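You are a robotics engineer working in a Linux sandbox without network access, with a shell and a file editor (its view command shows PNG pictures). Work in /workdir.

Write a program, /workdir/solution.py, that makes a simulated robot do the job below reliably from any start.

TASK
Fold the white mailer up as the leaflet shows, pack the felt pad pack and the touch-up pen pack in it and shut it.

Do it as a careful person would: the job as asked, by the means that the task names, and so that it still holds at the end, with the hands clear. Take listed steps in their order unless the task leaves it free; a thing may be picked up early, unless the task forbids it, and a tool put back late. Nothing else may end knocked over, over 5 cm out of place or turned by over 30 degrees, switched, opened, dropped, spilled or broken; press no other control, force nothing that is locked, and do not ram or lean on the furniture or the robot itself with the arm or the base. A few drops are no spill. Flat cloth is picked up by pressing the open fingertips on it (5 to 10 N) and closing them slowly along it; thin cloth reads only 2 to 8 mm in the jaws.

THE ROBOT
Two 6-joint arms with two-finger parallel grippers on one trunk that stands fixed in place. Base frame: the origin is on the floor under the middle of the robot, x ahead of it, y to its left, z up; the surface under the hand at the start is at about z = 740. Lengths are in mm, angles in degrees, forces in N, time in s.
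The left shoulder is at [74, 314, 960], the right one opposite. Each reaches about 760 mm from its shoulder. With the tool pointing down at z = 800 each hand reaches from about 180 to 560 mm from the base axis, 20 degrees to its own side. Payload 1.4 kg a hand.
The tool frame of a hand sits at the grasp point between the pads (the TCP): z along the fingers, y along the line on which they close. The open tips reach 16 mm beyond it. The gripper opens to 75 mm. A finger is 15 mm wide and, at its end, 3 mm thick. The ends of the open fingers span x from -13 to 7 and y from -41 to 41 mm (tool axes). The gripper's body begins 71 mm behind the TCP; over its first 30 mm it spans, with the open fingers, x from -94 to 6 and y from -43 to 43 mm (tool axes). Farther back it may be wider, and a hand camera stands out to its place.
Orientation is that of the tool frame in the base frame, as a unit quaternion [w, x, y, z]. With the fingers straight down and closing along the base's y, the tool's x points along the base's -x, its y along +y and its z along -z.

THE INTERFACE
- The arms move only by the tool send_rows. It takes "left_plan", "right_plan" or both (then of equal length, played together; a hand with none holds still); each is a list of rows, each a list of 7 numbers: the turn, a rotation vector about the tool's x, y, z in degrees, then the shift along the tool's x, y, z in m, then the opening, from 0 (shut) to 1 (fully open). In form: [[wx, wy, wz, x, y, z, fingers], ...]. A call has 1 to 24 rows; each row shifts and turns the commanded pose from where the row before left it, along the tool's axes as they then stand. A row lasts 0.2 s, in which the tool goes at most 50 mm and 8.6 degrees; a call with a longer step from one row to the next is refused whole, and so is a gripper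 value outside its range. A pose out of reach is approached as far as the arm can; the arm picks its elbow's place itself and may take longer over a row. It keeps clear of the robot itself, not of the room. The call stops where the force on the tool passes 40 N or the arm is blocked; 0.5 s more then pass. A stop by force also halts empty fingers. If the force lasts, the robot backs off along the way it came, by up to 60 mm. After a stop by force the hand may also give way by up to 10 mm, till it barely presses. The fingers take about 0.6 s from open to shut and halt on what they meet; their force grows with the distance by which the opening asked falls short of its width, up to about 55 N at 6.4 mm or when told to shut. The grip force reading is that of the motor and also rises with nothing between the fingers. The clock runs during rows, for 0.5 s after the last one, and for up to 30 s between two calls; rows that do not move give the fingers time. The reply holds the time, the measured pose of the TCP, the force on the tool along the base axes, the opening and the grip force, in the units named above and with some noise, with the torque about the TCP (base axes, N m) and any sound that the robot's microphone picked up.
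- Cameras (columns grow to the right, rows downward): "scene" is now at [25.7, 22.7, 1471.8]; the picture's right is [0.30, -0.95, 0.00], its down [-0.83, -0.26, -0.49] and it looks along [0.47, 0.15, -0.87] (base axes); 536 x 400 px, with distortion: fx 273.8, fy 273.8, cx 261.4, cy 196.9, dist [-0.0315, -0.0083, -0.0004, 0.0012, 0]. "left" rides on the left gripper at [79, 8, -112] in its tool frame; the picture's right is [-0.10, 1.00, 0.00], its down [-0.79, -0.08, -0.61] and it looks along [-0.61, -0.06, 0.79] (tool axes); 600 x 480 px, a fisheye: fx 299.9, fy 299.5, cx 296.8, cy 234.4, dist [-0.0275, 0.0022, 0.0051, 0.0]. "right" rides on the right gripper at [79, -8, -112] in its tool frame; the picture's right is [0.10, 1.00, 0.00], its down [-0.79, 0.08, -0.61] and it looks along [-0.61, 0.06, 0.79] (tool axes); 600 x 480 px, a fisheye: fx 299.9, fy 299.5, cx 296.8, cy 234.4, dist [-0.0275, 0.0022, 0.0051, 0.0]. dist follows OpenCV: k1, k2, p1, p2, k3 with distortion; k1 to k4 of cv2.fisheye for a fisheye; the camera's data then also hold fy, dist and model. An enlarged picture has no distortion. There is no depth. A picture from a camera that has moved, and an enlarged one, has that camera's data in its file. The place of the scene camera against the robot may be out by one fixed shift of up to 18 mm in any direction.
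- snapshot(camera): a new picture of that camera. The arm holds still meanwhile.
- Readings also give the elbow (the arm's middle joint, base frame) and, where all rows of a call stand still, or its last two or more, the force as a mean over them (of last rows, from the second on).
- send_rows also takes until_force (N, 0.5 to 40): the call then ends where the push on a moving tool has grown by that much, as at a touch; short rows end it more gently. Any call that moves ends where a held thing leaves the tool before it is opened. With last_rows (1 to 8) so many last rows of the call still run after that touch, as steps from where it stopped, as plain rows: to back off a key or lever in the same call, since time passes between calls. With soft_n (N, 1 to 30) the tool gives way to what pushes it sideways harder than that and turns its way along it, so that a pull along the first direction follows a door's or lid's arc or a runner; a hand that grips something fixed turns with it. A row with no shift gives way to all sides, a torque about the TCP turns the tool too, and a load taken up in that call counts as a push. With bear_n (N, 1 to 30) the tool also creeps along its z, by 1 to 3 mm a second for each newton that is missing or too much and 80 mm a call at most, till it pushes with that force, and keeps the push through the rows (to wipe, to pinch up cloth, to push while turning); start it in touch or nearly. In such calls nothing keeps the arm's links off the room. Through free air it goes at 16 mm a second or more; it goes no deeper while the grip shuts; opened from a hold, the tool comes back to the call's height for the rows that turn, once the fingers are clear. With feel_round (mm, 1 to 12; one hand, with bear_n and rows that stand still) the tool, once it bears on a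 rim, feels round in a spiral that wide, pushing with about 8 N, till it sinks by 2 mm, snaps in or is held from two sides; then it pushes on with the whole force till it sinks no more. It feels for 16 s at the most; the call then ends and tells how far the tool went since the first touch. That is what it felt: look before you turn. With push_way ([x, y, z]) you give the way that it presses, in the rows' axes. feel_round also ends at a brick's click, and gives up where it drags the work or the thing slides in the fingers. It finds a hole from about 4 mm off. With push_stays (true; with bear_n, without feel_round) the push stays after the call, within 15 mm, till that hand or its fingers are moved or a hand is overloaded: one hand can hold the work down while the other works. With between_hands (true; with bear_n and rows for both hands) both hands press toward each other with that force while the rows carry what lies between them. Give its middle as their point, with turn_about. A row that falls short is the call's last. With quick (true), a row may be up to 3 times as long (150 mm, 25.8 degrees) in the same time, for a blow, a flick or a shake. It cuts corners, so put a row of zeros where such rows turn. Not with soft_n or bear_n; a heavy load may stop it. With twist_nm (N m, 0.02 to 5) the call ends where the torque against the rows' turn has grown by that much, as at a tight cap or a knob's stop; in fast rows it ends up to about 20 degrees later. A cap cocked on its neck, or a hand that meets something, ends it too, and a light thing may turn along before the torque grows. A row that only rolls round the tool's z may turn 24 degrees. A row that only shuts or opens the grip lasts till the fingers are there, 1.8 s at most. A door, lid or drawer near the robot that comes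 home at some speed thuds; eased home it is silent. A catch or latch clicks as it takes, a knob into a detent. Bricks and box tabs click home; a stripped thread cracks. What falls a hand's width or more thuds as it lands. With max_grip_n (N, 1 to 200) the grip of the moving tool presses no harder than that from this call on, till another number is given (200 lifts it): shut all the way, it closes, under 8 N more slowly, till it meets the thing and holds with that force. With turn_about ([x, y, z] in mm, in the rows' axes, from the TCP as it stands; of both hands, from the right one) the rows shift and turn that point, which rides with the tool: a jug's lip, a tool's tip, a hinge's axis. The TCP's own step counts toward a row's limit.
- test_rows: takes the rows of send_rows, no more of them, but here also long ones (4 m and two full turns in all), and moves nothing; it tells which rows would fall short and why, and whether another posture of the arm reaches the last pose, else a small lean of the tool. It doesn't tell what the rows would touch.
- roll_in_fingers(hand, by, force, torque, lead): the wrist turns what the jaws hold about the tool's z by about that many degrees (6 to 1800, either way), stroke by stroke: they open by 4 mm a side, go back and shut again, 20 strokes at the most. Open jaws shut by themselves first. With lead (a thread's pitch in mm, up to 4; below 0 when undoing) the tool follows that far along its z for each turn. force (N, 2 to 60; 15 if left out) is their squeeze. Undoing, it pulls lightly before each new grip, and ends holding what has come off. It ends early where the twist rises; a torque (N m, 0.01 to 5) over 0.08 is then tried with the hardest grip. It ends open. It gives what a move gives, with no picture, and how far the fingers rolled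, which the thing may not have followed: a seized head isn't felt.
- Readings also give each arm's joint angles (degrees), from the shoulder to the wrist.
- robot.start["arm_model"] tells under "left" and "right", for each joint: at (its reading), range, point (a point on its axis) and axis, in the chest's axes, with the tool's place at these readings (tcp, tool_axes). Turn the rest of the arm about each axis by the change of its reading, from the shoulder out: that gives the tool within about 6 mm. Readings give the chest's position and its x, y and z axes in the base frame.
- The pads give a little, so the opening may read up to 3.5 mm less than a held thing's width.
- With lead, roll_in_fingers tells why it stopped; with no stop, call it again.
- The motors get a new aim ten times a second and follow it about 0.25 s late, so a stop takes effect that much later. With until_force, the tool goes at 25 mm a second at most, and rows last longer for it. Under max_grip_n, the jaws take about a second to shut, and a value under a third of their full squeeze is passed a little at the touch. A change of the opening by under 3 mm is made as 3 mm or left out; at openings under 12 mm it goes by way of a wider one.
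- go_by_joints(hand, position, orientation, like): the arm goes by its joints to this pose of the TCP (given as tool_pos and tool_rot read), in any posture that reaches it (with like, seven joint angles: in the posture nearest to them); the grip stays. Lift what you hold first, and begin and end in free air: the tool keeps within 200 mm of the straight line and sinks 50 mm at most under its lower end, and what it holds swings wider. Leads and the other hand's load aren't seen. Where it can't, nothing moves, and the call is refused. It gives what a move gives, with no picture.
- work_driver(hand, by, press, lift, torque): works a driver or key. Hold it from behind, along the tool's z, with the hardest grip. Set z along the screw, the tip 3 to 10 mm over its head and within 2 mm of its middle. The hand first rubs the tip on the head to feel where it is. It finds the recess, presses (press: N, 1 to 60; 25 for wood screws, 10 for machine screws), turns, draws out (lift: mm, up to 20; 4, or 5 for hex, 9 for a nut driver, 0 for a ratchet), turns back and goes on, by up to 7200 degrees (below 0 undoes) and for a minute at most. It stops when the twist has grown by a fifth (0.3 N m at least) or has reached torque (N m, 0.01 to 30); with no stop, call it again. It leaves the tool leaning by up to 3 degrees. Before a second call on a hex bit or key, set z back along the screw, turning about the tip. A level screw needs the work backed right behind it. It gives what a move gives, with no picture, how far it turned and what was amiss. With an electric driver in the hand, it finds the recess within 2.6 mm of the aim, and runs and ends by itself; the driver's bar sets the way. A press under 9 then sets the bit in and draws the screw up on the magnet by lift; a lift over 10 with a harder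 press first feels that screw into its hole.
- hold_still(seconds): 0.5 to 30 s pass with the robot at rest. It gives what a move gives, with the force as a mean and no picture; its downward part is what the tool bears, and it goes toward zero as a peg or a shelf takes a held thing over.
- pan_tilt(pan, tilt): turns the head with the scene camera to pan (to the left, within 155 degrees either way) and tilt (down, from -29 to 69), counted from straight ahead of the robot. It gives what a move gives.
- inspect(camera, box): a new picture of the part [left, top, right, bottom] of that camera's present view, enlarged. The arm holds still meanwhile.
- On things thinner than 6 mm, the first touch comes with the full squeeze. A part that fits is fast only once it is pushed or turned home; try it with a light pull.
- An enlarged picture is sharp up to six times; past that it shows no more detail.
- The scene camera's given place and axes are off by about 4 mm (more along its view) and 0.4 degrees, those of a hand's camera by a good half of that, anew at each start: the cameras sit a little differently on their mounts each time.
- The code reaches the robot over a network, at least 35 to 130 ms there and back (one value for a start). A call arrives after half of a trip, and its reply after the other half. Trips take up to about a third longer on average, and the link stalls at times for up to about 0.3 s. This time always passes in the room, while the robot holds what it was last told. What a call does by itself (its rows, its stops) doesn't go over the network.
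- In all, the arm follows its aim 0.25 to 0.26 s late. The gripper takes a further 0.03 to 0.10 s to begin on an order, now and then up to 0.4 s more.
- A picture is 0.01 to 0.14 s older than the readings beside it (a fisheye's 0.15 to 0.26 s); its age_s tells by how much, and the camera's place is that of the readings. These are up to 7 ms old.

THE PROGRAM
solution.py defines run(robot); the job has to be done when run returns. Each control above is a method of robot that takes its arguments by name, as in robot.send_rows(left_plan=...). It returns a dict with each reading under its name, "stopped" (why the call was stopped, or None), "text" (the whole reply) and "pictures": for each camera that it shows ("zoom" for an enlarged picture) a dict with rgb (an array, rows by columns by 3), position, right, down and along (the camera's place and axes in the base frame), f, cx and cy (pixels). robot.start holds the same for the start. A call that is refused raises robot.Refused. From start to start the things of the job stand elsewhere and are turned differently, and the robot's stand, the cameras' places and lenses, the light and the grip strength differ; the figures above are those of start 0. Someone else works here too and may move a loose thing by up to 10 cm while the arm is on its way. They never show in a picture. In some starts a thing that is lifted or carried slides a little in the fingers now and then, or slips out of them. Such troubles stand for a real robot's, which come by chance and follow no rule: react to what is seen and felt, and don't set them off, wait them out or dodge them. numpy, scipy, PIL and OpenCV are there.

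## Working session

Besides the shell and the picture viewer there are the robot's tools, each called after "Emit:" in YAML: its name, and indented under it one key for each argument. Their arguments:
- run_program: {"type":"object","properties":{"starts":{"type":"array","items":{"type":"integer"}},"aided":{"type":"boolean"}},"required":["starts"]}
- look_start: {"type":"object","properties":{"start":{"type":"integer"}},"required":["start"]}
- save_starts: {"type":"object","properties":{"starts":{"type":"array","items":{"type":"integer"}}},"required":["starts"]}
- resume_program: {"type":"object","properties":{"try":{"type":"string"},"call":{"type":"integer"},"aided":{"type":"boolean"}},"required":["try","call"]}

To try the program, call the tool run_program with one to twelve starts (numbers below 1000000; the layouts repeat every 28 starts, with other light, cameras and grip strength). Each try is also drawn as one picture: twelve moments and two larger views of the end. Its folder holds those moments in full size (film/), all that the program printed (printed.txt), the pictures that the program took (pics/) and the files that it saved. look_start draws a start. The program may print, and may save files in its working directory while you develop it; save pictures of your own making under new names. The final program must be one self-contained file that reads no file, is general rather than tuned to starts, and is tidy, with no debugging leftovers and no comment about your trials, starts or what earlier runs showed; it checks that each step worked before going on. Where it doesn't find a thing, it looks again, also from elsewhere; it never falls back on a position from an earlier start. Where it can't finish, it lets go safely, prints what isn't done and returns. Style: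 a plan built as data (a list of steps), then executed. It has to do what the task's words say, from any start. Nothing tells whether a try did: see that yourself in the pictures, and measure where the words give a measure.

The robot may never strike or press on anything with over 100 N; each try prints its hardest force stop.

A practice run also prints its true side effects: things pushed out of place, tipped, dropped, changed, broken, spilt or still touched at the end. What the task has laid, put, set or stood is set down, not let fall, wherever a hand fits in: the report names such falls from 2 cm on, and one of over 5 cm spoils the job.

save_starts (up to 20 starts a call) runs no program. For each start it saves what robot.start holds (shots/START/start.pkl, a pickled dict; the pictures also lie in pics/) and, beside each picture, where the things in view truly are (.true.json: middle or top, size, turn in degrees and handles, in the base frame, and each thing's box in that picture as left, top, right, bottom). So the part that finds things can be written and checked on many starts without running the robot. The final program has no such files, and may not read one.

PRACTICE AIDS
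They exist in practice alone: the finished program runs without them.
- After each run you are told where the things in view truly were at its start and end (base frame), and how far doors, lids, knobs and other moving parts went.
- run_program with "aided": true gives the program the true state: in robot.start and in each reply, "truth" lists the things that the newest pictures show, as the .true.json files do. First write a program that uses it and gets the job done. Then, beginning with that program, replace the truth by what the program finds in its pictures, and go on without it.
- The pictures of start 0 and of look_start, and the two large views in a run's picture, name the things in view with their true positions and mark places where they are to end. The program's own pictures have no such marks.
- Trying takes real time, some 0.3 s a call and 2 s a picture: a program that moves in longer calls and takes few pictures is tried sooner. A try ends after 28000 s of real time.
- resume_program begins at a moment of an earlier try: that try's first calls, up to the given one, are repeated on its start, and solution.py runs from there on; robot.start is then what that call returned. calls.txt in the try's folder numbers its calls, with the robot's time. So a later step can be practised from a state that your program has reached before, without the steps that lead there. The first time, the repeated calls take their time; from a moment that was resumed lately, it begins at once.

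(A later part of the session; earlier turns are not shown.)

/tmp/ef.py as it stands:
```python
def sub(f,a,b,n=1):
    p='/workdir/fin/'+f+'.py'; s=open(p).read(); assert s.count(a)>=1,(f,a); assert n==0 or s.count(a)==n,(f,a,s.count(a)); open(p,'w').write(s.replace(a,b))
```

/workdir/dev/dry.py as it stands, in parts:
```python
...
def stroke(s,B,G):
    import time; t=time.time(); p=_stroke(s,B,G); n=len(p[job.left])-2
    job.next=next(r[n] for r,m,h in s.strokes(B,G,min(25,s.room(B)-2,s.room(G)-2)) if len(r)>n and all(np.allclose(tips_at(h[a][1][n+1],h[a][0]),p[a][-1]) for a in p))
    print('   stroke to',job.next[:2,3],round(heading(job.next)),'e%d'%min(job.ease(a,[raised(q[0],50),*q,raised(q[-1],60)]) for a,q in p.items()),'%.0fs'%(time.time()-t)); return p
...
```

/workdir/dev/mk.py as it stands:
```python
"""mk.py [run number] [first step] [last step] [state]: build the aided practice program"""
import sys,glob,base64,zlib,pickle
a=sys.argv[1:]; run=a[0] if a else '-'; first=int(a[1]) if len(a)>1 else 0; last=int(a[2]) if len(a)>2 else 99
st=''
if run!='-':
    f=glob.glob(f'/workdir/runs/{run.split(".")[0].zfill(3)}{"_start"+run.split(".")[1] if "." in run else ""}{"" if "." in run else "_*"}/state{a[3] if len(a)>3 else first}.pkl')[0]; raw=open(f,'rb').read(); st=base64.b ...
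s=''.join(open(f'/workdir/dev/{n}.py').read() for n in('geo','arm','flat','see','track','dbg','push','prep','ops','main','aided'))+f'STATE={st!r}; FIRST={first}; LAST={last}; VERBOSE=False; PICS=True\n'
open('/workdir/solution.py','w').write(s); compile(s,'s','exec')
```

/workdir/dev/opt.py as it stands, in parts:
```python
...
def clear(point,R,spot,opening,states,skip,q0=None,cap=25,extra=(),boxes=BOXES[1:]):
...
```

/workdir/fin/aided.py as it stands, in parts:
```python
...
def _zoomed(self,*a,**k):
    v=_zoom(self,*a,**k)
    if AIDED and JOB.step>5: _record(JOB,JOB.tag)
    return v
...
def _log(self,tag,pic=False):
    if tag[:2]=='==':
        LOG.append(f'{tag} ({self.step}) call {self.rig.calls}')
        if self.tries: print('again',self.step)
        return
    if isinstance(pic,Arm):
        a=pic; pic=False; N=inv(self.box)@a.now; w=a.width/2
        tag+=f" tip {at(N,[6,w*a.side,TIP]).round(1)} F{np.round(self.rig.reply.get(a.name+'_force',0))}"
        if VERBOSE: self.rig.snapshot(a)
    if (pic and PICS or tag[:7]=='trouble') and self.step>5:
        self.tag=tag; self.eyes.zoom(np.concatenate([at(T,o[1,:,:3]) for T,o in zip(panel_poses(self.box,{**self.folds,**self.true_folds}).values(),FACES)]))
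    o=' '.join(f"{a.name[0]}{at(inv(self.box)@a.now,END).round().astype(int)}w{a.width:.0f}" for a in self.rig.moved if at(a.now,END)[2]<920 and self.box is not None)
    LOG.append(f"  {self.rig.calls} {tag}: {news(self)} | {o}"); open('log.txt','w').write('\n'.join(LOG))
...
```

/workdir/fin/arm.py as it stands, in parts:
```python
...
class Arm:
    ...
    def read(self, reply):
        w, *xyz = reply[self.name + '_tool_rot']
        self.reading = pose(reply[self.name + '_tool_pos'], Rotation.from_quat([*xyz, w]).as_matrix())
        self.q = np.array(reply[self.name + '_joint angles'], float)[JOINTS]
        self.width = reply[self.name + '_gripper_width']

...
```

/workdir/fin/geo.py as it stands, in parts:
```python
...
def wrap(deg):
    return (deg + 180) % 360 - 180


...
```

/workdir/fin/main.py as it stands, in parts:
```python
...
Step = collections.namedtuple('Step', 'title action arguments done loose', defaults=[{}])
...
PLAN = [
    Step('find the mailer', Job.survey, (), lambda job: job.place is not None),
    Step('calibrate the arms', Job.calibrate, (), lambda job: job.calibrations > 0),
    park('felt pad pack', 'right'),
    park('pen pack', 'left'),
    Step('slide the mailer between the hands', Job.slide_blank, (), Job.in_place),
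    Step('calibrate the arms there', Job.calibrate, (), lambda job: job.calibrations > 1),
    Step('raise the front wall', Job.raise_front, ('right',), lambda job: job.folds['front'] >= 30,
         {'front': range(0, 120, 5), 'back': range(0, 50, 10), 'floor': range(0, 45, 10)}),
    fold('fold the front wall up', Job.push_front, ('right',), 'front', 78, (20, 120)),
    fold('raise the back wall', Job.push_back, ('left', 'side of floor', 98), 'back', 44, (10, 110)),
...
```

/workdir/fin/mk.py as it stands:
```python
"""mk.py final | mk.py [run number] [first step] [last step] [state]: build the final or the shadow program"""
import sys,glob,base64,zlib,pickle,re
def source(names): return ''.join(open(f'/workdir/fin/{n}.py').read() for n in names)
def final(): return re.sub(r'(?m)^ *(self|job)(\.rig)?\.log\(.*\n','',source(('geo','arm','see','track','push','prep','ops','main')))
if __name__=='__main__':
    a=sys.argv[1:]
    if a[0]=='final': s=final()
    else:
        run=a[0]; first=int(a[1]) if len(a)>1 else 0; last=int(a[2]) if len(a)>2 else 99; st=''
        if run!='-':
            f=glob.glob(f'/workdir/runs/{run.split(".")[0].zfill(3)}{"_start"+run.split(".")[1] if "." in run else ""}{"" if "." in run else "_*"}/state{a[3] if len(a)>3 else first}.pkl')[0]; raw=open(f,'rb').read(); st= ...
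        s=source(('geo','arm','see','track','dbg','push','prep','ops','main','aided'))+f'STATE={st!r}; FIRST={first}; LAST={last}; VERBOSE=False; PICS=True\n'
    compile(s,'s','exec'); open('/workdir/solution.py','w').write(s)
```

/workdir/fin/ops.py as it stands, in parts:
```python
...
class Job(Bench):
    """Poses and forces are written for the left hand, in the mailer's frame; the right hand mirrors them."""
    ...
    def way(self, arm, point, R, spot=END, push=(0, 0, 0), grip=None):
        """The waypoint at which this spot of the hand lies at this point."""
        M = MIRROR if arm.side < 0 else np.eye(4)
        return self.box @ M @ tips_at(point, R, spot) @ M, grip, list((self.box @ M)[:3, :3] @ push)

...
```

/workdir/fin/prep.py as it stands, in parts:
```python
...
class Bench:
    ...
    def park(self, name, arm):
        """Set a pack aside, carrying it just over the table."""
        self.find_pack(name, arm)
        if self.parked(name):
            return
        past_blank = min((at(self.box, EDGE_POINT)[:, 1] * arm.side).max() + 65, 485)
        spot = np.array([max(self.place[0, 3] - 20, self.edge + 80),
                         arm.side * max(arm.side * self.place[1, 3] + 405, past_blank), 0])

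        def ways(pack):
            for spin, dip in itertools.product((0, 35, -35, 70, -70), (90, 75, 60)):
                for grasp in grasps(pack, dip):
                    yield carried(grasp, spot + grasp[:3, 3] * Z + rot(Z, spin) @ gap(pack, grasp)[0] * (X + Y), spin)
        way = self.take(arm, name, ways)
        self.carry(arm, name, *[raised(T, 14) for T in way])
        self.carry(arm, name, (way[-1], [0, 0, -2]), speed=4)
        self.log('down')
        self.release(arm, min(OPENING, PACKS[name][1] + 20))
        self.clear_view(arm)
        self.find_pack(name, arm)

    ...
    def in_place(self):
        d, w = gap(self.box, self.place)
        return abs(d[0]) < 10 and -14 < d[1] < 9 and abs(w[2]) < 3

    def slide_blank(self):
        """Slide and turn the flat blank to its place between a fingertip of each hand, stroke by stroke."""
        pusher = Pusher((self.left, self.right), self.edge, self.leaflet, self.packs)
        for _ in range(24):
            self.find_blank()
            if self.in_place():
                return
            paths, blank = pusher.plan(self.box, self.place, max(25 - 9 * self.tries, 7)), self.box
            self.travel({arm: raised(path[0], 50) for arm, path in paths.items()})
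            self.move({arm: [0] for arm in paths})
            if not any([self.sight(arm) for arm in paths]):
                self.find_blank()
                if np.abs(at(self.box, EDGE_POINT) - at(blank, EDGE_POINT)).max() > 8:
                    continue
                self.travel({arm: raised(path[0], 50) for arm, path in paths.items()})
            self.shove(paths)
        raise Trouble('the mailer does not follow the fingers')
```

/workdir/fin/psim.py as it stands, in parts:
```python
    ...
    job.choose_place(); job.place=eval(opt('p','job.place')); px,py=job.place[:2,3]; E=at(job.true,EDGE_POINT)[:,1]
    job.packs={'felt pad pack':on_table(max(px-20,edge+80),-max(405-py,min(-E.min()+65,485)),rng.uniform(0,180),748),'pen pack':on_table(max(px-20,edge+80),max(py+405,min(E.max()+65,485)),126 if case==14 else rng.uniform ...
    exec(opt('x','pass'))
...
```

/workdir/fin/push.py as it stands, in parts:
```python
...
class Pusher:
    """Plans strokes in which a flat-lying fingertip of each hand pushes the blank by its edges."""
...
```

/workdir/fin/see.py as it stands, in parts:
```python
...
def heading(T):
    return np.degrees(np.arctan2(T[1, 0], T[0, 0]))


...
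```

```bash
cd /workdir; python - <<'E'
exec(open('/tmp/ef.py').read())
sub('prep','''        """Set a pack aside, carrying it just over the table."""''','''        """Set a pack aside, lengthwise to the robot if it can, carrying it just over the table."""''')
sub('prep',"max() + 65, 485)","max() + 110, 510)")
sub('prep','''            for spin, dip in itertools.product((0, 35, -35, 70, -70), (90, 75, 60)):
''','''            square = -wrap(2 * heading(pack)) / 2
            for spin, dip in itertools.product((square, square / 2, 0, 35, -35, 70, -70), (90, 75, 60)):
''')
sub('prep','''            if self.in_place():
                return
''','''            if self.in_place():
                self.packs.clear()
                return
''')
sub('main','''    Step('calibrate the arms there', Job.calibrate, (), lambda job: job.calibrations > 1),
''','''    Step('calibrate the arms there', Job.calibrate, (), lambda job: job.calibrations > 1),
    park('felt pad pack', 'right'),
    park('pen pack', 'left'),
''')
sub('prep','''        """Slide and turn the flat blank to its place between a fingertip of each hand, stroke by stroke."""
''','''        """Slide and turn the flat blank to its place between a fingertip of each hand, stroke by stroke.
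        After that the packs are to be looked for anew."""
''')
s=open('fin/aided.py').read().replace('JOB.step>5','JOB.step>7').replace('self.step>5','self.step>7'); open('fin/aided.py','w').write(s)
s=open('fin/psim.py').read()
s=s.replace("-max(405-py,min(-E.min()+65,485)),rng.uniform(0,180),748)","-max(405-py,min(-E.min()+110,510)),0,748)").replace("max(py+405,min(E.max()+65,485)),126 if case==14 else rng.uniform(0,180),748)","max(py+405,min(E.max()+110,510)),0,748)")
open('fin/psim.py','w').write(s)
E
export OMP_NUM_THREADS=1; cd fin; timeout 200 python psim.py 0 15; cd ..; python fin/mk.py - 0; sed -n '/side flap\|lift the right flap/,$p' runs/113_start18/log.txt | cut -c1-170 | head -40
```

```text
0:2 1:4 2:5 3:5 4:5 5:3 6:2 7:5 8:3 9:3 10:8 11:1 12:4 13:3 14:24Fdoe | mean 5.1
== lift the right flap try 0 (18) call 491
  493 held: back=88 | l[-8 22 -1]w0
  494 look [437.1  54.6] -0.2 q0.79 front=89 back=88 rt=-2 ro=4
  496 drawn: back=87 @429,49,741 | l[-8 22 -1]w0
  497 look [434.3  65.6] -0.1 q0.78 front=89 back=87 rt=-4 ri=-2 ro=5
  502 touch tip [ -27.7 -213.4   -4. ] F[-2. -7. 27.]:  | r[ -23 -178    9]w75
  507 edge tip [ -24.8 -207.7    8. ] F[ 2. -6. -1.]: ri=2 ro=2 rt=2 | r[ -20 -173   22]w75
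  509 lifted tip [ -27.3 -152.    53.5] F[-0. -1.  0.]:  | r[ -22 -118   69]w75
  512 look [434.4  65.8] -0.2 q0.78 front=88 back=87 rt=-4 ro=5
== lift the right flap try 1 (18) call 512
  517 touch tip [ -27.9 -212.    -3.6] F[ 1. -5. 18.]:  | r[ -23 -175    5]w75
  522 edge tip [ -25.7 -207.6    8.9] F[ 1. -6.  1.]: ro=3 | r[ -20 -171   18]w75
  524 lifted tip [ -30.1 -157.2   50.8] F[-3. -3.  0.]: ri=14 ro=13 rt=52 | r[ -25 -121   61]w75
  527 look [434.4  65.9] -0.3 q0.78 front=89 back=86 lid=2 rt=3 ri=14 ro=8
== roll the right flap over try 0 (19) call 527
  529 under: ri=6 ro=5 rt=32 | r[  -7 -162    2]w0
  530 26: ri=4 ro=19 rt=34 | r[  -6 -151   23]w0
  532 up: ro=81 rt=25 @432,58,741 y2 | r[ -2 -94  50]w0
  534 open: ri=6 ro=91 rt=36 | r[ -3 -79  65]w48
  536 over: ri=12 rt=82 | r[ -4 -76  53]w51
  538 down: rbe=93 rfe=93 ri=54 ro=90 rt=98 | r[  0 -73  25]w27
  539 pinch: rbe=89 rfe=89 ri=64 ro=89 rt=97 | r[ -1 -74  25]w20
  540 rock: ri=95 rt=76 @431,56,741 y1 | r[ -1 -81  27]w16
  541 pull: rbe=90 rfe=90 ri=111 ro=90 rt=69 @430,56,741 | r[ -2 -83  28]w9
    542 {'heard': 'click'} None
  542 push: rbe=89 rfe=89 ri=100 rt=81 | r[ -7 -85  22]w9
  549 look [435.1  73.3] 0.2 q0.72 front=91 back=86 rw=-2 lid=3 ro=90 rt=81 ri=98
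== lift the left flap try 0 (20) call 549
  554 held: back=89 front=88 ri=98 @431,54,741 | r[-10 -25  -3]w0
  555 look [436.5  71.3] 0.2 q0.84 front=89 back=87 lw=2 rw=-3 lid=2 lt=-9 li=12
  560 touch tip [-29.4 208.6  -4.1] F[-2.  5. 16.]: @431,53,741 | l[-24 174  10]w75
  565 edge tip [-26.5 206.8   9. ] F[ 1.  6. -0.]: li=3 lo=2 lt=3 | l[-21 172  23]w75
  567 lifted tip [-26.9 174.9  51.8] F[-4.  9. 12.]: li=23 lt=41 | l[-21 139  64]w75
  570 look [436.5  70.7] 0.4 q0.84 front=89 back=88 rw=-3 lid=2 lt=7 li=18
== roll the left flap over try 0 (21) call 570
  572 under: li=12 lo=6 lt=28 | l[ -6 160   4]w0
  573 26: li=8 lo=28 lt=20 | l[ -3 146  27]w0
  575 up: lbe=90 lo=90 lt=19 | l[-2 94 47]w0
  577 open: lbe=92 lfe=92 li=15 lt=36 y0 | l[-1 80 66]w48
  579 over: li=19 lt=75 | l[-2 77 54]w52
```

```bash
cd /workdir/fin; export OMP_NUM_THREADS=1; timeout 200 python psim.py 14 15 v:1 'r:        pair, hands, move, length = best[1]=>        print(_, round(best[0]), end=" "); pair, hands, move, length = best[1]'
```

```text
[562. 162.] -143 place [434.  73.] edge 358 leaflet [655. -47.]
3502 120    [ 142. -127.] [195. 107.] 10 -> [562. 132.] -112
436 134    [-114.  -72.] [228.  83.] 1 -> [561. 132.] -113
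1126 135    [ -53. -185.] [197. 108.] 10 -> [549. 207.] -99
1296 129    [ 169. -134.] [264.  35.] 8 -> [561. 251.] -82
413 120    [ -50. -185.] [228. -81.] 8 -> [569. 227.] -56
1294 121    [ -48. -185.] [ 142. -127.] 5 -> [579. 205.] -42
1122 113    [-77. 143.] [  53. -185.] 6 -> [544. 176.] -33
317 108    [ -49. -185.] [ 169. -133.] 2 -> [551. 179.] -27
175 115    [-111.  -72.] [ 143. -125.] 1 -> [556. 180.] -24
343 116    [-77. 142.] [-115.  -72.] 5 -> [545. 143.] -12
209 116    [-77. 141.] [ -53. -185.] 3 -> [545. 123.] -5
723 115    [-77. 142.] [ -52. -185.] 2 -> [545. 110.] 0
810 117    [-77. 142.] [-114.   72.] 1 -> [547. 103.] 2
714 119    [-53. 185.] [ -77. -142.] 1 -> [549. 107.] 0
195 117    [-115.   72.] [ -77. -142.] 8 -> [562. 165.] -18
960 128    [-77. 141.] [-115.   30.] 3 -> [558. 141.] -11
190 129    [-77. 142.] [-114.  -30.] 2 -> [558. 129.] -7
597 128    [-113.  -72.] [ -77. -141.] 7 -> [579. 177.] -23
730 117    [-50. 185.] [  53. -185.] 4 -> [571. 190.] -35
182 123    [ -77. -143.] [  54. -185.] 3 -> [570. 204.] -43
516 118    [-77. 143.] [ 142. -127.] 2 -> [577. 204.] -38
342 127    [-77. 143.] [ 143. -126.] 6 -> [558. 168.] -22
1091 117    [-112.  -72.] [  77. -140.] 2 -> [564. 179.] -20
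1105 110    [-77. 142.] [  53. -185.] 4 -> [542. 159.] -19
14:24Fdoe | mean 24.0
```

```bash
cd /workdir/fin; export OMP_NUM_THREADS=1; R1='r:rests = np.linalg.norm(offs * [1, 1, 1.3], axis=1)=>rests = np.linalg.norm(offs * [1, 1, 1.3], axis=1) + 2 * np.maximum(offs[:, 0] - 30, 0)'
R2='r:(144, 124, .55, -.83),=>(144, 124, .55, -.83), (98, 125, -.87, -.5), (-98, 125, .87, -.5),'
time timeout 250 python psim.py 14 25 l:14 n:1 "$R1"; time timeout 280 python psim.py 14 25 l:14 n:1 "$R1" "$R2"
```

```text
14:15 15:8 16:8 17:9 18:9 19:12 20:13 21:9 22:11 23:7 24:13 | mean 10.4
14:11 15:8 16:10 17:8 18:9 19:8 20:10 21:10 22:9 23:9 24:10 | mean 9.3
real	0m36.597s
user	0m34.460s
sys	0m2.130s

real	0m34.281s
user	0m31.955s
sys	0m2.320s
```

```bash
cd /workdir; python - <<'E'
exec(open('/tmp/ef.py').read())
sub('push',"""            rests = np.linalg.norm(offs * [1, 1, 1.3], axis=1)
""","""            rests = np.linalg.norm(offs * [1, 1, 1.3], axis=1) + 2 * np.maximum(offs[:, 0] - 30, 0)
""")
sub('push',"""        Places at which the fingers have pushed before count as dearer, so a stroke that fails is not repeated.\"\"\"""","""        A blank that lies far off is hard to reach, so that counts as a longer way. Places at which the fingers
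        have pushed before count as dearer, so a stroke that fails is not repeated.\"\"\"""")
E
cd fin; export OMP_NUM_THREADS=1; time timeout 280 python psim.py 0 60; time timeout 280 python psim.py 15 35 l:14; cd ..; python fin/mk.py - 0
```

```text
0:2 1:4 2:5 3:5 4:5 5:3 6:2 7:5 8:3 9:3 10:9 11:1 12:4 13:3 14:15 15:7 16:5 17:5 18:4 19:4 20:9 21:5 22:6 23:6 24:1 25:5 26:2 27:5 28:6 29:6 30:3 31:3 32:6 33:3 34:4 35:5 36:5 37:1 38:4 39:3 40:6 41:3 42:8 43:4 44:24Fdoe 45:5 46:4 47:1 48:1 49:8 50:6 51:4 52:3 53:7 54:4 55:5 56:7 57:6 58:5 59:6 | mean 5.0
15:8 16:8 17:5 18:3 19:6 20:4 21:19 22:11 23:8 24:5 25:2 26:6 27:4 28:19 29:6 30:5 31:5 32:6 33:18 34:9 | mean 7.8
real	2m34.864s
user	2m32.098s
sys	0m2.740s

real	1m19.997s
user	1m16.609s
sys	0m3.367s
```

Emit:
run_program:
  starts: [46,49]
  aided: true

```text
start 46: the program ran to its end; ended at 1334 s after 636 calls; force stops 0; side effects: none; picture: runs/114_start46/film.png
truly, at the start (base frame, mm): white mailer middle [557.0, 145.0, 741.0], turned 127.0 degrees; felt pad pack middle [430.0, -202.0, 748.0], turned 133.0 degrees; white mailer inside top [553.0, 142.0, 743.0], turned 127.0 degrees; touch-up pen pack middle [663.0, 418.0, 748.0], turned -54.0 degrees; white mailer tuck flap middle [370.0, 2.0, 741.0], turned to -0.0 degrees (shut 90.0, open 0.0); white mailer lid middle [430.0, 48.0, 741.0], turned to -0.0 degrees (shut 90.0, open 0.0); white mailer right lid wing middle [367.0, 130.0, 741.0], turned to 0.0 degrees (shut 90.0, open 0.0); white mailer left lid wing middle [492.0, -34.0, 741.0], turned to 0.0 degrees (shut 90.0, open 0.0); white mailer back wall middle [493.0, 96.0, 741.0], turned to -0.0 degrees (shut 90.0, open 0.0); white mailer right back ear middle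 [425.0, 186.0, 741.0], turned to 0.0 degrees (shut 90.0, open 0.0); white mailer left back ear middle [562.0, 8.0, 741.0], turned to 0.0 degrees (shut 90.0, open 0.0); white mailer right inner wall middle [443.0, 293.0, 741.0], turned to -0.0 degrees (shut 90.0, open 0.0); white mailer right outer wall middle [482.0, 242.0, 741.0], turned to -0.0 degrees (shut 90.0, open 0.0); white mailer right wall top middle [462.0, 268.0, 741.0], turned to -0.0 degrees (shut 90.0, open 0.0); white mailer left outer wall middle [631.0, 48.0, 741.0], turned to -0.0 degrees (shut 90.0, open 0.0); white mailer left wall top middle [651.0, 22.0, 741.0], turned to -0.0 degrees (shut 90.0, open 0.0)
truly, at the end (base frame, mm): white mailer middle [380.0, 72.0, 793.0], turned -147.0 degrees; felt pad pack middle [428.0, -340.0, 748.0], turned 179.0 degrees; white mailer inside top [381.0, 70.0, 789.0], turned -147.0 degrees; touch-up pen pack middle [430.0, 469.0, 748.0], turned 0.0 degrees; white mailer left inner wall middle [528.0, 183.0, 792.0], turned to 0.7 degrees (shut 90.0, open 0.0); white mailer right lid wing middle [358.0, -82.0, 745.0], turned to 10.3 degrees (shut 90.0, open 0.0); white mailer left wall top middle [504.0, 163.0, 792.0], turned to 0.7 degrees (shut 90.0, open 0.0); white mailer right wall top middle [336.0, -27.0, 801.0], turned to 70.8 degrees (shut 90.0, open 0.0); white mailer tuck flap middle [485.0, -88.0, 742.0], turned to 0.5 degrees (shut 90.0, open 0.0); white mailer left outer wall middle [480.0, 142.0, 793.0], turned to -7.9 degrees (shut 90.0, open 0.0); white mailer right front ear middle [318.0, 1.0, 830.0], turned to 89.4 degrees (shut 90.0, open 0.0); white mailer right outer wall middle [317.0, -4.0, 797.0], turned to 89.8 degrees (shut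 90.0, open 0.0); white mailer right inner wall middle [325.0, -2.0, 797.0], turned to 108.1 degrees (shut 90.0, open 0.0); white mailer right back ear middle [324.0, -7.0, 764.0], turned to 89.6 degrees (shut 90.0, open 0.0); white mailer lid middle [444.0, -25.0, 742.0], turned to -0.9 degrees (shut 90.0, open 0.0); white mailer left front ear middle [481.0, 112.0, 839.0], turned to 39.1 degrees (shut 90.0, open 0.0)
truly, parts that move: white mailer tuck flap turns from 90 (shut) to 0 (open) degrees: -0 at the start, -0 to 0.5 on the way, 0.5 at the end; white mailer lid turns from 90 (shut) to 0 (open) degrees: -0 at the start, -10.7 to 4.1 on the way, -0.9 at the end; white mailer right lid wing turns from 90 (shut) to 0 (open) degrees: 0 at the start, -1.2 to 29.9 on the way, 10.3 at the end; white mailer left lid wing turns from 90 (shut) to 0 (open) degrees: 0 at the start, -15.5 to 11.6 on the way, 1.9 at the end; white mailer back wall turns from 90 (shut) to 0 (open) degrees: -0 at the start, -0 to 147.3 on the way, 81.4 at the end; white mailer right back ear turns from 90 (shut) to 0 (open) degrees: 0 at the start, -26.7 to 172 on the way, 89.6 at the end; white mailer left back ear turns from 90 (shut) to 0 (open) degrees: 0 at the start, -26.7 to 171.5 on the way, 90.5 at the end; white mailer right inner wall turns from 90 (shut) to 0 (open) degrees: -0 at the start, -0 to 120.1 on the way, 108.1 at the end
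again 21
roll the right flap over: row 4 (row 4: the arm would meet the other arm; short by 11.0 mm and 3.0 degrees)
again 21
roll the right flap over: row 1 (row 1: the arm would meet the other arm; short by 4.0 mm and 2.0 degrees)
again 21
again 21
again 21
roll the right flap over: the left arm does not reach [688. 429. 788.]
NOT DONE 21 roll the right flap over
end call 636 looks off: 10 back=81 lbe=90 rbe=90 lw=2 rw=10 lo=-8 ro=90 ri=108 rt=71 front=82 rfe=89 lfe=39

start 49: the program ran to its end; ended at 1244 s after 530 calls; force stops 0; side effects: ck box lid is still touched; ck box left dust is still touched; picture: runs/114_start49/film.png
truly, at the start (base frame, mm): white mailer middle [483.0, 26.0, 741.0], turned -57.0 degrees; felt pad pack middle [442.0, -244.0, 748.0], turned -95.0 degrees; white mailer inside top [486.0, 28.0, 743.0], turned -57.0 degrees; touch-up pen pack middle [494.0, 344.0, 748.0], turned -14.0 degrees; white mailer front wall middle [416.0, -18.0, 741.0], turned to 0.0 degrees (shut 90.0, open 0.0); white mailer right front ear middle [478.0, -112.0, 741.0], turned to -0.0 degrees (shut 90.0, open 0.0); white mailer left front ear middle [355.0, 76.0, 741.0], turned to -0.0 degrees (shut 90.0, open 0.0); white mailer right outer wall middle [550.0, -77.0, 741.0], turned to -0.0 degrees (shut 90.0, open 0.0); white mailer left outer wall middle [416.0, 128.0, 741.0], turned to -0.0 degrees (shut 90.0, open 0.0); white mailer right wall top middle [568.0, -104.0, 741.0], turned to -0.0 degrees (shut 90.0, open 0.0); white mailer left wall top middle [398.0, 155.0, 741.0], turned to -0.0 degrees (shut 90.0, open 0.0); white mailer right inner wall middle [585.0, -130.0, 741.0], turned to -0.0 degrees (shut 90.0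, open 0.0); white mailer left inner wall middle [381.0, 182.0, 741.0], turned to -0.0 degrees (shut 90.0, open 0.0); white mailer back wall middle [551.0, 70.0, 741.0], turned to -0.0 degrees (shut 90.0, open 0.0); white mailer right back ear middle [611.0, -25.0, 741.0], turned to 0.0 degrees (shut 90.0, open 0.0); white mailer left back ear middle [488.0, 163.0, 741.0], turned to 0.0 degrees (shut 90.0, open 0.0)
truly, at the end (base frame, mm): white mailer middle [469.0, 2.0, 742.0], turned -89.0 degrees; felt pad pack middle [492.0, -26.0, 752.0], turned -87.0 degrees; white mailer inside top [473.0, 2.0, 743.0], turned -89.0 degrees; touch-up pen pack middle [452.0, -9.0, 752.0], turned -90.0 degrees; white mailer left lid wing middle [515.0, 106.0, 850.0], turned to 0.2 degrees (shut 90.0, open 0.0); white mailer left wall top middle [468.0, 92.0, 800.0], turned to 83.0 degrees (shut 90.0, open 0.0); white mailer right wall top middle [471.0, -88.0, 800.0], turned to 82.5 degrees (shut 90.0, open 0.0); white mailer right lid wing middle [498.0, -83.0, 849.0], turned to 81.7 degrees (shut 90.0, open 0.0); white mailer left inner wall middle [468.0, 88.0, 772.0], turned to 96.3 degrees (shut 90.0, open 0.0); white mailer left outer wall middle [468.0, 95.0, 771.0], turned to 89.6 degrees (shut 90.0, open 0.0); white mailer lid middle [517.0, 3.0, 849.0], turned to 1.9 degrees (shut 90.0, open 0.0); white mailer right outer wall middle [471.0, -92.0, 771.0], turned to 89.6 degrees (shut 90.0, open 0.0); white mailer right inner wall middle [471.0, -85.0, 772.0], turned to 96.7 degrees (shut 90.0, open 0.0); white mailer left front ear middle [439.0, 91.0, 769.0], turned to 89.4 degrees (shut 90.0, open 0.0); white mailer back wall middle [520.0, 3.0, 771.0], turned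 to 91.0 degrees (shut 90.0, open 0.0); white mailer right back ear middle [500.0, -88.0, 769.0], turned to 89.5 degrees (shut 90.0, open 0.0)
truly, parts that move: white mailer front wall turns from 90 (shut) to 0 (open) degrees: 0 at the start, 0 to 146.5 on the way, 89.4 at the end; white mailer right front ear turns from 90 (shut) to 0 (open) degrees: -0 at the start, -27.9 to 172 on the way, 89.4 at the end; white mailer left front ear turns from 90 (shut) to 0 (open) degrees: -0 at the start, -27.9 to 172 on the way, 89.4 at the end; white mailer right outer wall turns from 90 (shut) to 0 (open) degrees: -0 at the start, -1.1 to 90.6 on the way, 89.6 at the end; white mailer left outer wall turns from 90 (shut) to 0 (open) degrees: -0 at the start, -0 to 90.4 on the way, 89.6 at the end; white mailer right wall top turns from 90 (shut) to 0 (open) degrees: -0 at the start, -0.4 to 98.2 on the way, 82.5 at the end; white mailer left wall top turns from 90 (shut) to 0 (open) degrees: -0 at the start, -0 to 97.6 on the way, 83 at the end; white mailer right inner wall turns from 90 (shut) to 0 (open) degrees: -0 at the start, -0 to 110.4 on the way, 96.7 at the end
lay the pen pack aside: the fingers missed the pen pack
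again 3
again 27
again 27
again 27
again 27
again 27
NOT DONE 27 fold the right wing in
end call 530 looks off: 2 back=91 front=89 lid=2 rfe=89 ro=90 rbe=89 lbe=90 rw=82 tuck=90 rt=82 lo=90 ri=97 li=96 lfe=89 lt=83
```

```bash
cd /workdir; grep -c stroke runs/114_start46/log.txt; sed -n '/== square the front/,$p' runs/114_start46/log.txt | cut -c1-180 | head -75
```

```text
13
== square the front wall try 0 (18) call 451
  457 pinched: lbe=95 lfe=91 @439,71,742 | l[-35  86  37]w2
  459 pressed: front=90 lfe=90 @437,71,742 | l[-25  87  28]w2
  463 look [429.7  81.5] -4.0 q0.85 front=86 back=72
== square the back wall try 0 (19) call 463
  466 pinched: front=86 lbe=90 @438,67,742 y-5 | l[34 86 40]w2
  468 pressed: back=93 @438,67,741 y-4 | l[18 86 28]w2
  472 look [429.9  78.1] -4.7 q0.83 front=86 back=89
== lift the right flap try 0 (20) call 472
  474 held: back=88 y-5 | l[-11  24  -3]w0
  475 look [429.5  77.6] -5.0 q0.78 front=87 back=88 ro=5 OFF [-0.3 -0.3  0. ] ro=0
  480 touch tip [ -34.7 -208.6   -3.2] F[-1. -4. 12.]:  | r[ -30 -174   11]w75
  485 edge tip [ -32.2 -207.2   10. ] F[-1. -6. -1.]: ri=3 ro=2 rt=4 | r[ -27 -173   24]w75
  487 lifted tip [ -33.5 -165.1   56.5] F[-6. -6. 12.]: ri=20 rt=56 @439,68,741 | r[ -28 -130   70]w75
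  490 look [429.3  77.8] -5.0 q0.77 front=87 back=88 rt=15 ro=9
== roll the right flap over try 0 (21) call 490
  492 under: ri=8 ro=4 rt=33 | r[  -9 -161    5]w0
  493 26: ri=7 ro=23 | r[  -7 -149   28]w0
  495 up: ro=90 rt=27 | r[ -6 -92  57]w0
  497 open: ri=10 ro=91 rt=38 | r[ -5 -79  68]w48
  499 over: ri=16 ro=90 rt=72 | r[ -6 -75  56]w51
  501 down: front=87 rbe=94 rfe=94 ri=53 rt=98 | r[ -4 -78  27]w27
  502 pinch: rbe=92 rfe=91 ri=61 | r[ -4 -80  27]w20
  503 rock: rbe=89 rfe=89 ri=97 ro=89 rt=74 | r[ -3 -85  30]w14
  504 pull: front=86 rbe=90 rfe=90 ri=111 ro=90 rt=69 | r[ -3 -86  30]w9
  505 push: ri=109 rt=71 | r[ -6 -88  25]w9
    506 {'heard': 'click'} None
  506 push: front=88 ri=98 rt=82 | r[-10 -91  21]w9
  513 look [428.9  77.8] -5.2 q0.74 front=90 back=88 rw=-3 ro=10 rt=-2 ri=2 OFF [-1.3 -0.9 -0.3] ro=90
== roll the right flap over try 1 (21) call 513
  515 under: rbe=89 rfe=89 | r[ -10 -160    6]w0
  516 26:  | r[  -5 -144   33]w0
  518 up:  | r[ -8 -95  52]w0
  520 open: rbe=90 rfe=90 | r[ -7 -78  69]w48
  522 over:  | r[-11 -81  53]w51
  524 down:  | r[ -7 -81  25]w27
  525 pinch: rbe=89 rfe=89 rt=83 | r[ -5 -86  26]w9
  526 pull: rt=82 | r[ -3 -87  28]w9
  527 push:  | r[ -7 -88  23]w9
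  528 push: ri=97 rt=83 | r[-11 -90  19]w9
  529 push: back=89 front=89 rbe=90 rfe=90 ri=88 rt=92 | r[ -8 -87  21]w11
  530 push: ri=86 rt=94 | r[ -8 -87  21]w15
  531 push: rbe=89 rfe=89 ri=87 | r[-11 -90  17]w9
    532 {'right hand out of reach, approached as far as the arm can': 'row 4 (row 4: the arm would meet the other arm; short by 11.0 mm and 3.0 degrees'} None
  533 trouble row 4 (row 4: the arm would meet the other arm; short by 11.0 mm and 3.0 degrees): rbe=90 rfe=90 ri=86 | r[-10 -88  17]w16
    534 {'left hand out of reach, approached as far as the arm can': 'row 1 (row 1: the arm would meet the other arm; short by 7.0 mm and 1.0 degrees)'} None
    535 {'left hand out of reach, approached as far as the arm can': 'row 6 (row 6: the arm would meet the other arm; short by 14.0 mm and 0.0 degrees'} None
== roll the right flap over try 2 (21) call 535
  537 under: front=88 lo=-15 rbe=89 rfe=89 ri=85 rt=96 @421,-35,823 y-7 t62 | r[ -17 -158    8]w9
  538 26: rt=95 @419,-23,823 y-12 t59 | r[ -23 -150   14]w9
  540 up: lfe=31 lo=-4 rbe=90 rfe=90 @425,28,838 y-14 t58 | r[-25 -99  31]w9
  542 open: lfe=32 lo=-14 rbe=89 rfe=89 rt=94 @432,64,814 y-44 t61 | r[-22 -83  49]w48
  544 over: lo=-12 @418,81,779 y-38 t42 | r[-28 -86  34]w52
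  546 down: lid=-2 rbe=90 rfe=90 ri=98 rt=83 @416,85,771 y-37 t35 | r[-31 -79  13]w41
  547 pinch: lid=-4 rt=82 @416,85,769 t33 | r[-33 -79  13]w41
  548 rock: back=88 lo=-10 lid=-3 ri=108 rt=72 @418,80,777 y-33 t37 | r[-20 -77  17]w40
  549 pull: lid=-2 ri=113 rt=67 @420,84,767 y-31 t29 | r[-20 -83  16]w38
  550 rock: back=85 lo=-9 ri=120 rt=58 @420,71,777 y-28 t33 | r[-11 -83  18]w37
  551 pull: lo=-3 rt=59 @423,81,764 y-29 t24 | r[-17 -84  16]w34
  552 rock: front=90 lo=-10 rbe=89 rfe=89 ri=106 ro=89 rt=60 @424,62,775 y-20 t27 | r[  2 -88  20]w31
  553 pull: back=82 front=92 lo=-5 rbe=90 rfe=90 ri=113 ro=90 rt=67 @421,71,762 y-17 t20 | r[ -4 -87  17]w11
  554 push: lo=-4 @419,71,760 y-16 | r[-11 -91  10]w11
  555 push: ri=112 rt=68 @418,71,760 t19 | r[-13 -92   6]w11
  556 push: front=91 lo=3 @418,74,756 y-14 t16 | r[-10 -86   6]w10
    557 {'right hand out of reach, approached as far as the arm can': 'row 1 (row 1: the arm would meet the other arm; short by 4.0 mm and 2.0 degrees)'} None
  558 trouble row 1 (row 1: the arm would meet the other arm; short by 4.0 mm and 2.0 degrees): ri=109 rt=71 @421,80,756 | r[ -9 -81   4]w11
    560 {'left hand out of reach, approached as far as the arm can': 'row 1 (row 1: the arm would meet the other arm; short by 12.0 mm and 0.0 degrees'} None
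== roll the right flap over try 3 (21) call 560
  562 under: lo=-10 ri=111 rt=69 @370,-60,833 y-9 t62 | r[ -29 -175    9]w8
  563 26: ri=112 rt=68 @371,-38,837 y-13 t61 | r[ -34 -162   20]w8
  565 up: lo=2 @370,14,851 y-12 | r[ -39 -109   34]w8
  567 open: back=81 front=86 rbe=89 ri=79 ro=87 rt=61 @360,18,877 y-28 t84 | r[-37 -92  50]w48
  569 over: lo=-6 ri=101 rt=41 rw=21 @344,32,843 y-12 t74 | r[-37 -90  37]w52
    570 {'the left forearm leant on something, up to 5 N': ''} None
  571 down: front=88 lid=-8 rbe=90 ri=110 ro=90 rt=70 rw=30 @344,33,843 y-15 t75 | r[-38 -92  19]w29
```

```bash
cd /workdir; sed -n '/== lay the pen/,/== slide/p' runs/114_start49/log.txt | cut -c1-160; sed -n '/== fold the tuck/,$p' runs/114_start49/log.txt | cut -c1-180 | head -50
```

```text
== lay the pen pack aside try 0 (3) call 45
  pen pack [491.  361.3] 166
  pen pack [491.  361.3] 165
  50 seen [ 0.9 -3.   1.5]:  | l[186 259  78]w75
  52 still [-9.7 66.7]:  | l[185 257  34]w75
  52 gripped:  | l[185 257  34]w75
  54 trouble the fingers missed the pen pack:  | l[185 257 101]w75
== lay the pen pack aside try 1 (3) call 54
  pen pack [477.4 458. ] 168
== slide the mailer between the hands try 0 (4) call 55
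== lay the pen pack aside try 0 (7) call 144
  pen pack [477.6 458. ] 168
== raise the front wall try 0 (8) call 145
  sight right True [-1.  -2.5 -1.2] [-0.2  0.1 -0. ]
  150 held: y-1 | l[ 96 -10  -3]w0
  151 look [434.3  21.3] -0.6 q0.87 
  153 pushed tip [-30.7 -49.7   7.4] F[-9. -0.  3.]: y0 | r[-68 -44   6]w75
  157 edge tip [-31.2 -48.9  18.5] F[-6. -0. -2.]: back=3 @440,4,745 t4 | r[-69 -44  17]w75
  159 V: back=24 front=6 @444,4,763 t24 | r[-54 -45  77]w75
  161 off: back=6 @440,4,747 t6 | r[-82 -40  32]w75
  162 in:  | r[-80 -49  21]w56
  165 pinch: back=55 front=5 @463,4,785 t56 | r[-27 -50 118]w2
  167 V: back=84 @486,4,793 t84 | r[ 41 -48 143]w2
  174 up: back=38 front=104 @445,5,742 t1 | r[-37 -47  40]w2
  176 held: @445,5,741 t0 | l[16 51 -1]w0
  177 look [440.5  21.7] -0.4 q0.90 front=63 back=41 OFF [ 0.4 -0.1 -0.2] front=104
  182 look [440.8  21. ] -0.1 q0.89 front=61 back=41 rfe=6
== fold the front wall up try 0 (9) call 182
  186 front: front=144 lfe=-21 rfe=-21 | r[  6 -53  31]w40
  187 front: front=146 lfe=-28 rfe=-28 @446,5,741 | r[  7 -53  30]w40
  192 look [440.5  21.2] -0.2 q0.90 front=88 back=42 lfe=-13 rfe=-12 rbe=2
== raise the back wall try 0 (10) call 192
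  194 held: front=88 lfe=-14 rfe=-14 | r[-10 -75   0]w0
  198 look [440.3  21.4] -0.2 q0.91 front=87 back=41 lfe=-14 lbe=-4 rfe=-12 rbe=2
  200 under:  | l[160  97  30]w0
  203 back: back=101 front=87 lw=11 lid=4 @449,2,741 y-2 | l[ 45  68 102]w0
  204 back: back=100 | l[ 44  68 102]w0
  209 look [443.   19.8] -2.3 q0.90 front=88 back=53 lfe=-13 lbe=-2 rfe=-11 rbe=-12 OFF [-0.5  1.  -0.3] rbe=-0
== fold the back wall up try 0 (11) call 209
  214 held: back=54 @449,2,742 | r[  -5 -164    1]w70
  215 look [443.4  19.4] -2.2 q0.91 front=87 back=55 lfe=-13 lbe=-3 rfe=-13 rbe=-5 lw=8 lid=-3
  217 under:  | l[149  92  55]w0
  220 back: back=140 lbe=-7 rbe=-7 @449,2,741 | l[15 65 37]w0
  222 back: back=148 lbe=-28 rbe=-28 | l[10 65 30]w0
  227 look [443.4  19.2] -2.3 q0.90 front=88 back=89 lfe=-13 lbe=-14 rfe=-13 rbe=-14 lw=10
== bend the left wing back try 0 (12) call 227
  231 spread: lbe=-13 lw=-16 rbe=-13 @449,2,742 | l[ 64 115 124]w2
  236 look [443.4  19.5] -2.3 q0.90 front=88 back=88 lfe=-13 lbe=-14 rfe=-12 rbe=-14
== fold the left front ear in try 0 (14) call 236
  241 held: back=88 @449,3,741 | r[ -9 -27  -3]w0
  242 look [442.6  19.7] -2.6 q0.88 front=88 back=88 lfe=-13 lbe=-14 rfe=-10 rbe=-14
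  244 at:  | l[-79 116  16]w0
  246 ear: front=76 lfe=172 | l[-45  54  14]w0
  248 off: lfe=96 | l[-25 113  15]w0
  252 look [443.2  19.7] -2.4 q0.89 front=77 back=88 lfe=98 lbe=-14 rfe=-12 rbe=-14
== fold the left back ear in try 0 (15) call 252
  254 at: lbe=-16 | l[ 85 125  14]w0
  256 ear: back=76 lbe=171 | l[46 53 17]w0
  258 off: lbe=95 | l[ 23 114  16]w0
  262 look [443.4  19.9] -2.4 q0.90 front=77 back=75 lbe=96 rfe=-12 rbe=-14 rw=-2
== fold the right front ear in try 0 (16) call 262
  267 held: @450,4,741 | l[-11  26  -3]w0
  268 look [444.8  19.6] -2.0 q0.89 front=76 back=76 rfe=-14 rbe=-14
  270 at:  | r[ -81 -116   16]w0
  272 ear: rfe=172 | r[-46 -54  14]w0
  274 off: rfe=97 | r[ -28 -114   16]w0
  278 look [444.9  19.4] -2.0 q0.90 front=76 back=76 rfe=98 rbe=-15
== fold the right back ear in try 0 (17) call 278
  280 at: rbe=-17 @450,3,741 | r[  88 -124   14]w0
  282 ear: back=75 rbe=172 | r[ 48 -52  17]w0
  284 off: rbe=96 | r[  27 -113   16]w0
  288 look [445.3  19.4] -2.0 q0.89 front=76 back=76 rbe=96
== square the front wall try 0 (18) call 288
  294 pinched: lfe=91 rfe=96 @451,1,741 | l[-32  86  38]w2
  296 pressed: front=92 lfe=90 @451,1,742 | l[-22  87  30]w2
  300 look [445.8  17.6] -1.7 q0.90 front=88 back=75
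== square the back wall try 0 (19) call 300
  303 pinched: front=88 lbe=90 @450,-1,742 | l[30 87 39]w2
  305 pressed: back=93 @450,-1,741 | l[17 86 28]w2
  309 look [446.3  15.1] -2.6 q0.89 front=88 back=88
== lift the right flap try 0 (20) call 309
  311 held: back=89 lbe=91 @452,-2,741 y-3 | l[-11  25  -3]w0
  312 look [445.9  14.7] -2.5 q0.88 front=88 back=88 ro=2
  317 touch tip [ -29.5 -210.3   -2.9] F[-1. -6. 20.]:  | r[ -24 -176   11]w75
  322 edge tip [ -28.4 -206.1   10. ] F[-0. -6. -1.]: ri=3 ro=2 rt=3 | r[ -23 -171   24]w75
  324 lifted tip [ -31.5 -168.5   54.4] F[-6. -7. 13.]: ri=17 rt=53 | r[ -26 -133   68]w75
  327 look [445.6  14.8] -2.8 q0.88 front=89 back=88 lid=2 ri=22 ro=6
== roll the right flap over try 0 (21) call 327
  329 under: ri=7 ro=5 rt=33 | r[  -7 -161    5]w0
  330 26: ri=4 ro=20 rt=32 | r[  -6 -149   26]w0
  332 up: back=88 ro=84 rt=29 @454,2,741 y-1 | r[ -3 -94  52]w0
  334 open: ri=6 ro=90 rt=38 | r[ -4 -79  67]w48
  336 over: ri=13 ro=91 rt=80 | r[ -5 -76  54]w51
  338 down: rbe=92 rfe=92 ri=55 ro=89 rt=98 | r[ -1 -74  26]w27
  339 pinch: rbe=89 rfe=89 ri=64 rt=96 | r[ -1 -77  26]w21
  340 rock: ri=95 rt=76 @453,1,741 y-2 | r[ -3 -82  28]w15
  341 pull: rbe=90 rfe=90 ri=110 ro=90 rt=70 | r[ -3 -84  29]w9
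  342 push: ri=104 rt=76 | r[ -5 -86  24]w9
    343 {'heard': 'click'} None
  343 push: ri=98 rt=82 | r[ -9 -88  20]w9
  349 look [446.9  17.5] -2.7 q0.84 front=90 back=87 lid=2 ro=90 rt=81 ri=98
== lift the left flap try 0 (22) call 349
  354 held: rbe=89 rfe=89 ri=97 @454,0,741 | r[-10 -23  -2]w0
  355 look [447.1  17.6] -2.8 q0.86 front=90 back=88 lt=-3 li=2
  360 touch tip [-29.9 209.   -3.7] F[-4.  6. 19.]:  | l[-25 174  10]w75
  365 edge tip [-28.1 206.6   9.5] F[1. 8. 0.]: li=2 lo=3 lt=3 | l[-23 172  24]w75
  367 lifted tip [-30.7 159.1  52. ] F[-2.  2.  1.]: li=13 lo=14 lt=47 | l[-25 124  66]w75
  370 look [447.5  17.7] -2.7 q0.87 front=90 back=89 lt=22
== roll the left flap over try 0 (23) call 370
  372 under: li=5 lo=6 lt=31 | l[ -8 161   4]w0
  373 26: lo=23 lt=30 | l[ -7 150  27]w0
  375 up: back=89 lo=85 lt=22 @455,-3,741 y-3 | l[-4 95 51]w0
  377 open: lfe=91 li=7 lo=90 lt=39 | l[-4 81 67]w48
  379 over: li=10 lt=80 | l[-4 78 55]w51
  381 down: front=89 lbe=89 lfe=89 li=58 lo=89 lt=98 | l[-2 80 25]w27
  382 pinch: li=68 lt=93 | l[-3 79 25]w20
  383 rock: li=97 lt=74 @455,-2,741 | l[-1 84 28]w15
  384 pull: lbe=90 lfe=90 li=110 lo=90 lt=70 | l[-2 86 29]w9
  385 push: li=102 lt=78 | l[-5 87 24]w9
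    386 {'heard': 'click'} None
  386 push: li=98 lt=83 | l[-9 89 20]w9
  392 look [449.6  14.2] -2.9 q0.85 lo=90 lt=81 li=98
== pack the felt pad pack try 0 (24) call 392
  felt pad pack [ 414.4 -385. ] -2
  400 seen [-3.5 -3.   3. ]: lfe=89 @456,-1,741 | r[ -35 -400   77]w75
  402 still [ 3.  -0.7]:  | r[ -39 -404   32]w75
  404 gripped:  | r[ -38 -404    7]w44
  407 in: lbe=89 li=96 | r[ 13 -42  37]w44
  409 set:  | r[ 16 -42  16]w44
  412 shove: @460,-2,741 y-1 | r[ 20 -20  17]w34
  415 look [454.6  14.3] -1.4 q0.87 
  416 {'felt pad pack'}:  | r[ -40 -214  118]w34
== pack the pen pack try 0 (25) call 416
  pen pack [477.4 457.3] 168
  421 seen [ 0.2 -1.4  0. ]:  | l[-13 447  77]w75
  423 still [ 1.9 -0.7]:  | l[-13 446  33]w75
  425 gripped:  | l[-13 447   6]w27
  429 in:  | l[-22  20  36]w27
  431 set: @458,-2,741 | l[-17  19  23]w27
  436 look [449.4  15.4] 0.3 q0.85 
  437 {'felt pad pack', 'pen pack'}: back=90 @454,-1,741 y0 | l[-19 215 119]w35
== fold the tuck in try 0 (26) call 437
  440 hold: @453,-3,742 | l[50 61 84]w2
  441 look [448.1  13.7] 0.4 q0.85 
  455 tuck: lid=3 tuck=169 @453,-2,744 y1 t3 | r[ 42 -15 121]w0
  457 look [449.9  14.9] 0.5 q0.84 lw=4 rw=3 tuck=94
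== fold the right wing in try 0 (27) call 457
  467 wing: rw=139 tuck=98 @463,3,744 y3 | r[ 44 -53  88]w0
  468 back: rbe=90 rw=82 @462,0,741 y1 t0 | r[ 17 -93  99]w0
  470 look [456.2  15.8] 1.1 q0.85 lw=3 rw=82 tuck=95
== fold the right wing in try 1 (27) call 470
  479 wing: lid=2 rbe=89 rw=135 @472,4,742 y4 t1 | r[ 45 -56  88]w0
  480 back: lbe=90 rbe=90 rw=82 @465,0,741 y1 t0 | r[ 17 -93  98]w0
  482 look [459.6  16.1] 1.3 q0.86 lw=2 lid=2 tuck=95 rw=82
== fold the right wing in try 2 (27) call 482
  491 wing: lbe=89 rbe=89 rw=135 tuck=100 @474,4,742 y4 t1 | r[ 45 -56  89]w0
  492 back: lbe=90 rbe=90 rw=82 @468,1,741 y1 t0 | r[ 16 -93  97]w0
  494 look [462.   16.9] 1.2 q0.86 lw=2 lid=3 tuck=95 rw=82
== fold the right wing in try 3 (27) call 494
  503 wing: lbe=89 rbe=89 rw=133 @477,5,742 y5 | r[ 45 -56  90]w0
  504 back: lbe=90 rbe=90 rw=82 @469,1,741 y1 | r[ 15 -94  98]w0
  506 look [463.2  17.3] 1.1 q0.86 lw=5 lid=3 tuck=94 rw=82
== fold the right wing in try 4 (27) call 506
  515 wing: lbe=89 rbe=89 rw=133 @477,5,742 y5 | r[ 44 -57  88]w0
  516 back: lbe=90 rbe=90 rw=82 @469,2,741 y1 | r[ 15 -94  97]w0
  518 look [463.7  17.7] 1.2 q0.86 lw=2 lid=4 tuck=94 rw=82
== fold the right wing in try 5 (27) call 518
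  527 wing: lbe=89 rbe=89 rw=132 @478,5,742 y5 | r[ 45 -58  88]w0
  528 back: lbe=90 rbe=90 rw=82 @470,2,742 y1 | r[ 16 -93  97]w0
  530 look [464.2  17.7] 1.1 q0.86 lw=4 lid=3 tuck=95 rw=82
== fold the tuck in try 0 (26) call 437
  440 hold: @453,-3,742 | l[50 61 84]w2
  441 look [448.1  13.7] 0.4 q0.85 
  455 tuck: lid=3 tuck=169 @453,-2,744 y1 t3 | r[ 42 -15 121]w0
  457 look [449.9  14.9] 0.5 q0.84 lw=4 rw=3 tuck=94
== fold the right wing in try 0 (27) call 457
  467 wing: rw=139 tuck=98 @463,3,744 y3 | r[ 44 -53  88]w0
  468 back: rbe=90 rw=82 @462,0,741 y1 t0 | r[ 17 -93  99]w0
  470 look [456.2  15.8] 1.1 q0.85 lw=3 rw=82 tuck=95
== fold the right wing in try 1 (27) call 470
  479 wing: lid=2 rbe=89 rw=135 @472,4,742 y4 t1 | r[ 45 -56  88]w0
  480 back: lbe=90 rbe=90 rw=82 @465,0,741 y1 t0 | r[ 17 -93  98]w0
  482 look [459.6  16.1] 1.3 q0.86 lw=2 lid=2 tuck=95 rw=82
== fold the right wing in try 2 (27) call 482
  491 wing: lbe=89 rbe=89 rw=135 tuck=100 @474,4,742 y4 t1 | r[ 45 -56  89]w0
  492 back: lbe=90 rbe=90 rw=82 @468,1,741 y1 t0 | r[ 16 -93  97]w0
  494 look [462.   16.9] 1.2 q0.86 lw=2 lid=3 tuck=95 rw=82
== fold the right wing in try 3 (27) call 494
  503 wing: lbe=89 rbe=89 rw=133 @477,5,742 y5 | r[ 45 -56  90]w0
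  504 back: lbe=90 rbe=90 rw=82 @469,1,741 y1 | r[ 15 -94  98]w0
  506 look [463.2  17.3] 1.1 q0.86 lw=5 lid=3 tuck=94 rw=82
== fold the right wing in try 4 (27) call 506
  515 wing: lbe=89 rbe=89 rw=133 @477,5,742 y5 | r[ 44 -57  88]w0
  516 back: lbe=90 rbe=90 rw=82 @469,2,741 y1 | r[ 15 -94  97]w0
  518 look [463.7  17.7] 1.2 q0.86 lw=2 lid=4 tuck=94 rw=82
== fold the right wing in try 5 (27) call 518
  527 wing: lbe=89 rbe=89 rw=132 @478,5,742 y5 | r[ 45 -58  88]w0
  528 back: lbe=90 rbe=90 rw=82 @470,2,742 y1 | r[ 16 -93  97]w0
  530 look [464.2  17.7] 1.1 q0.86 lw=4 lid=3 tuck=95 rw=82
```

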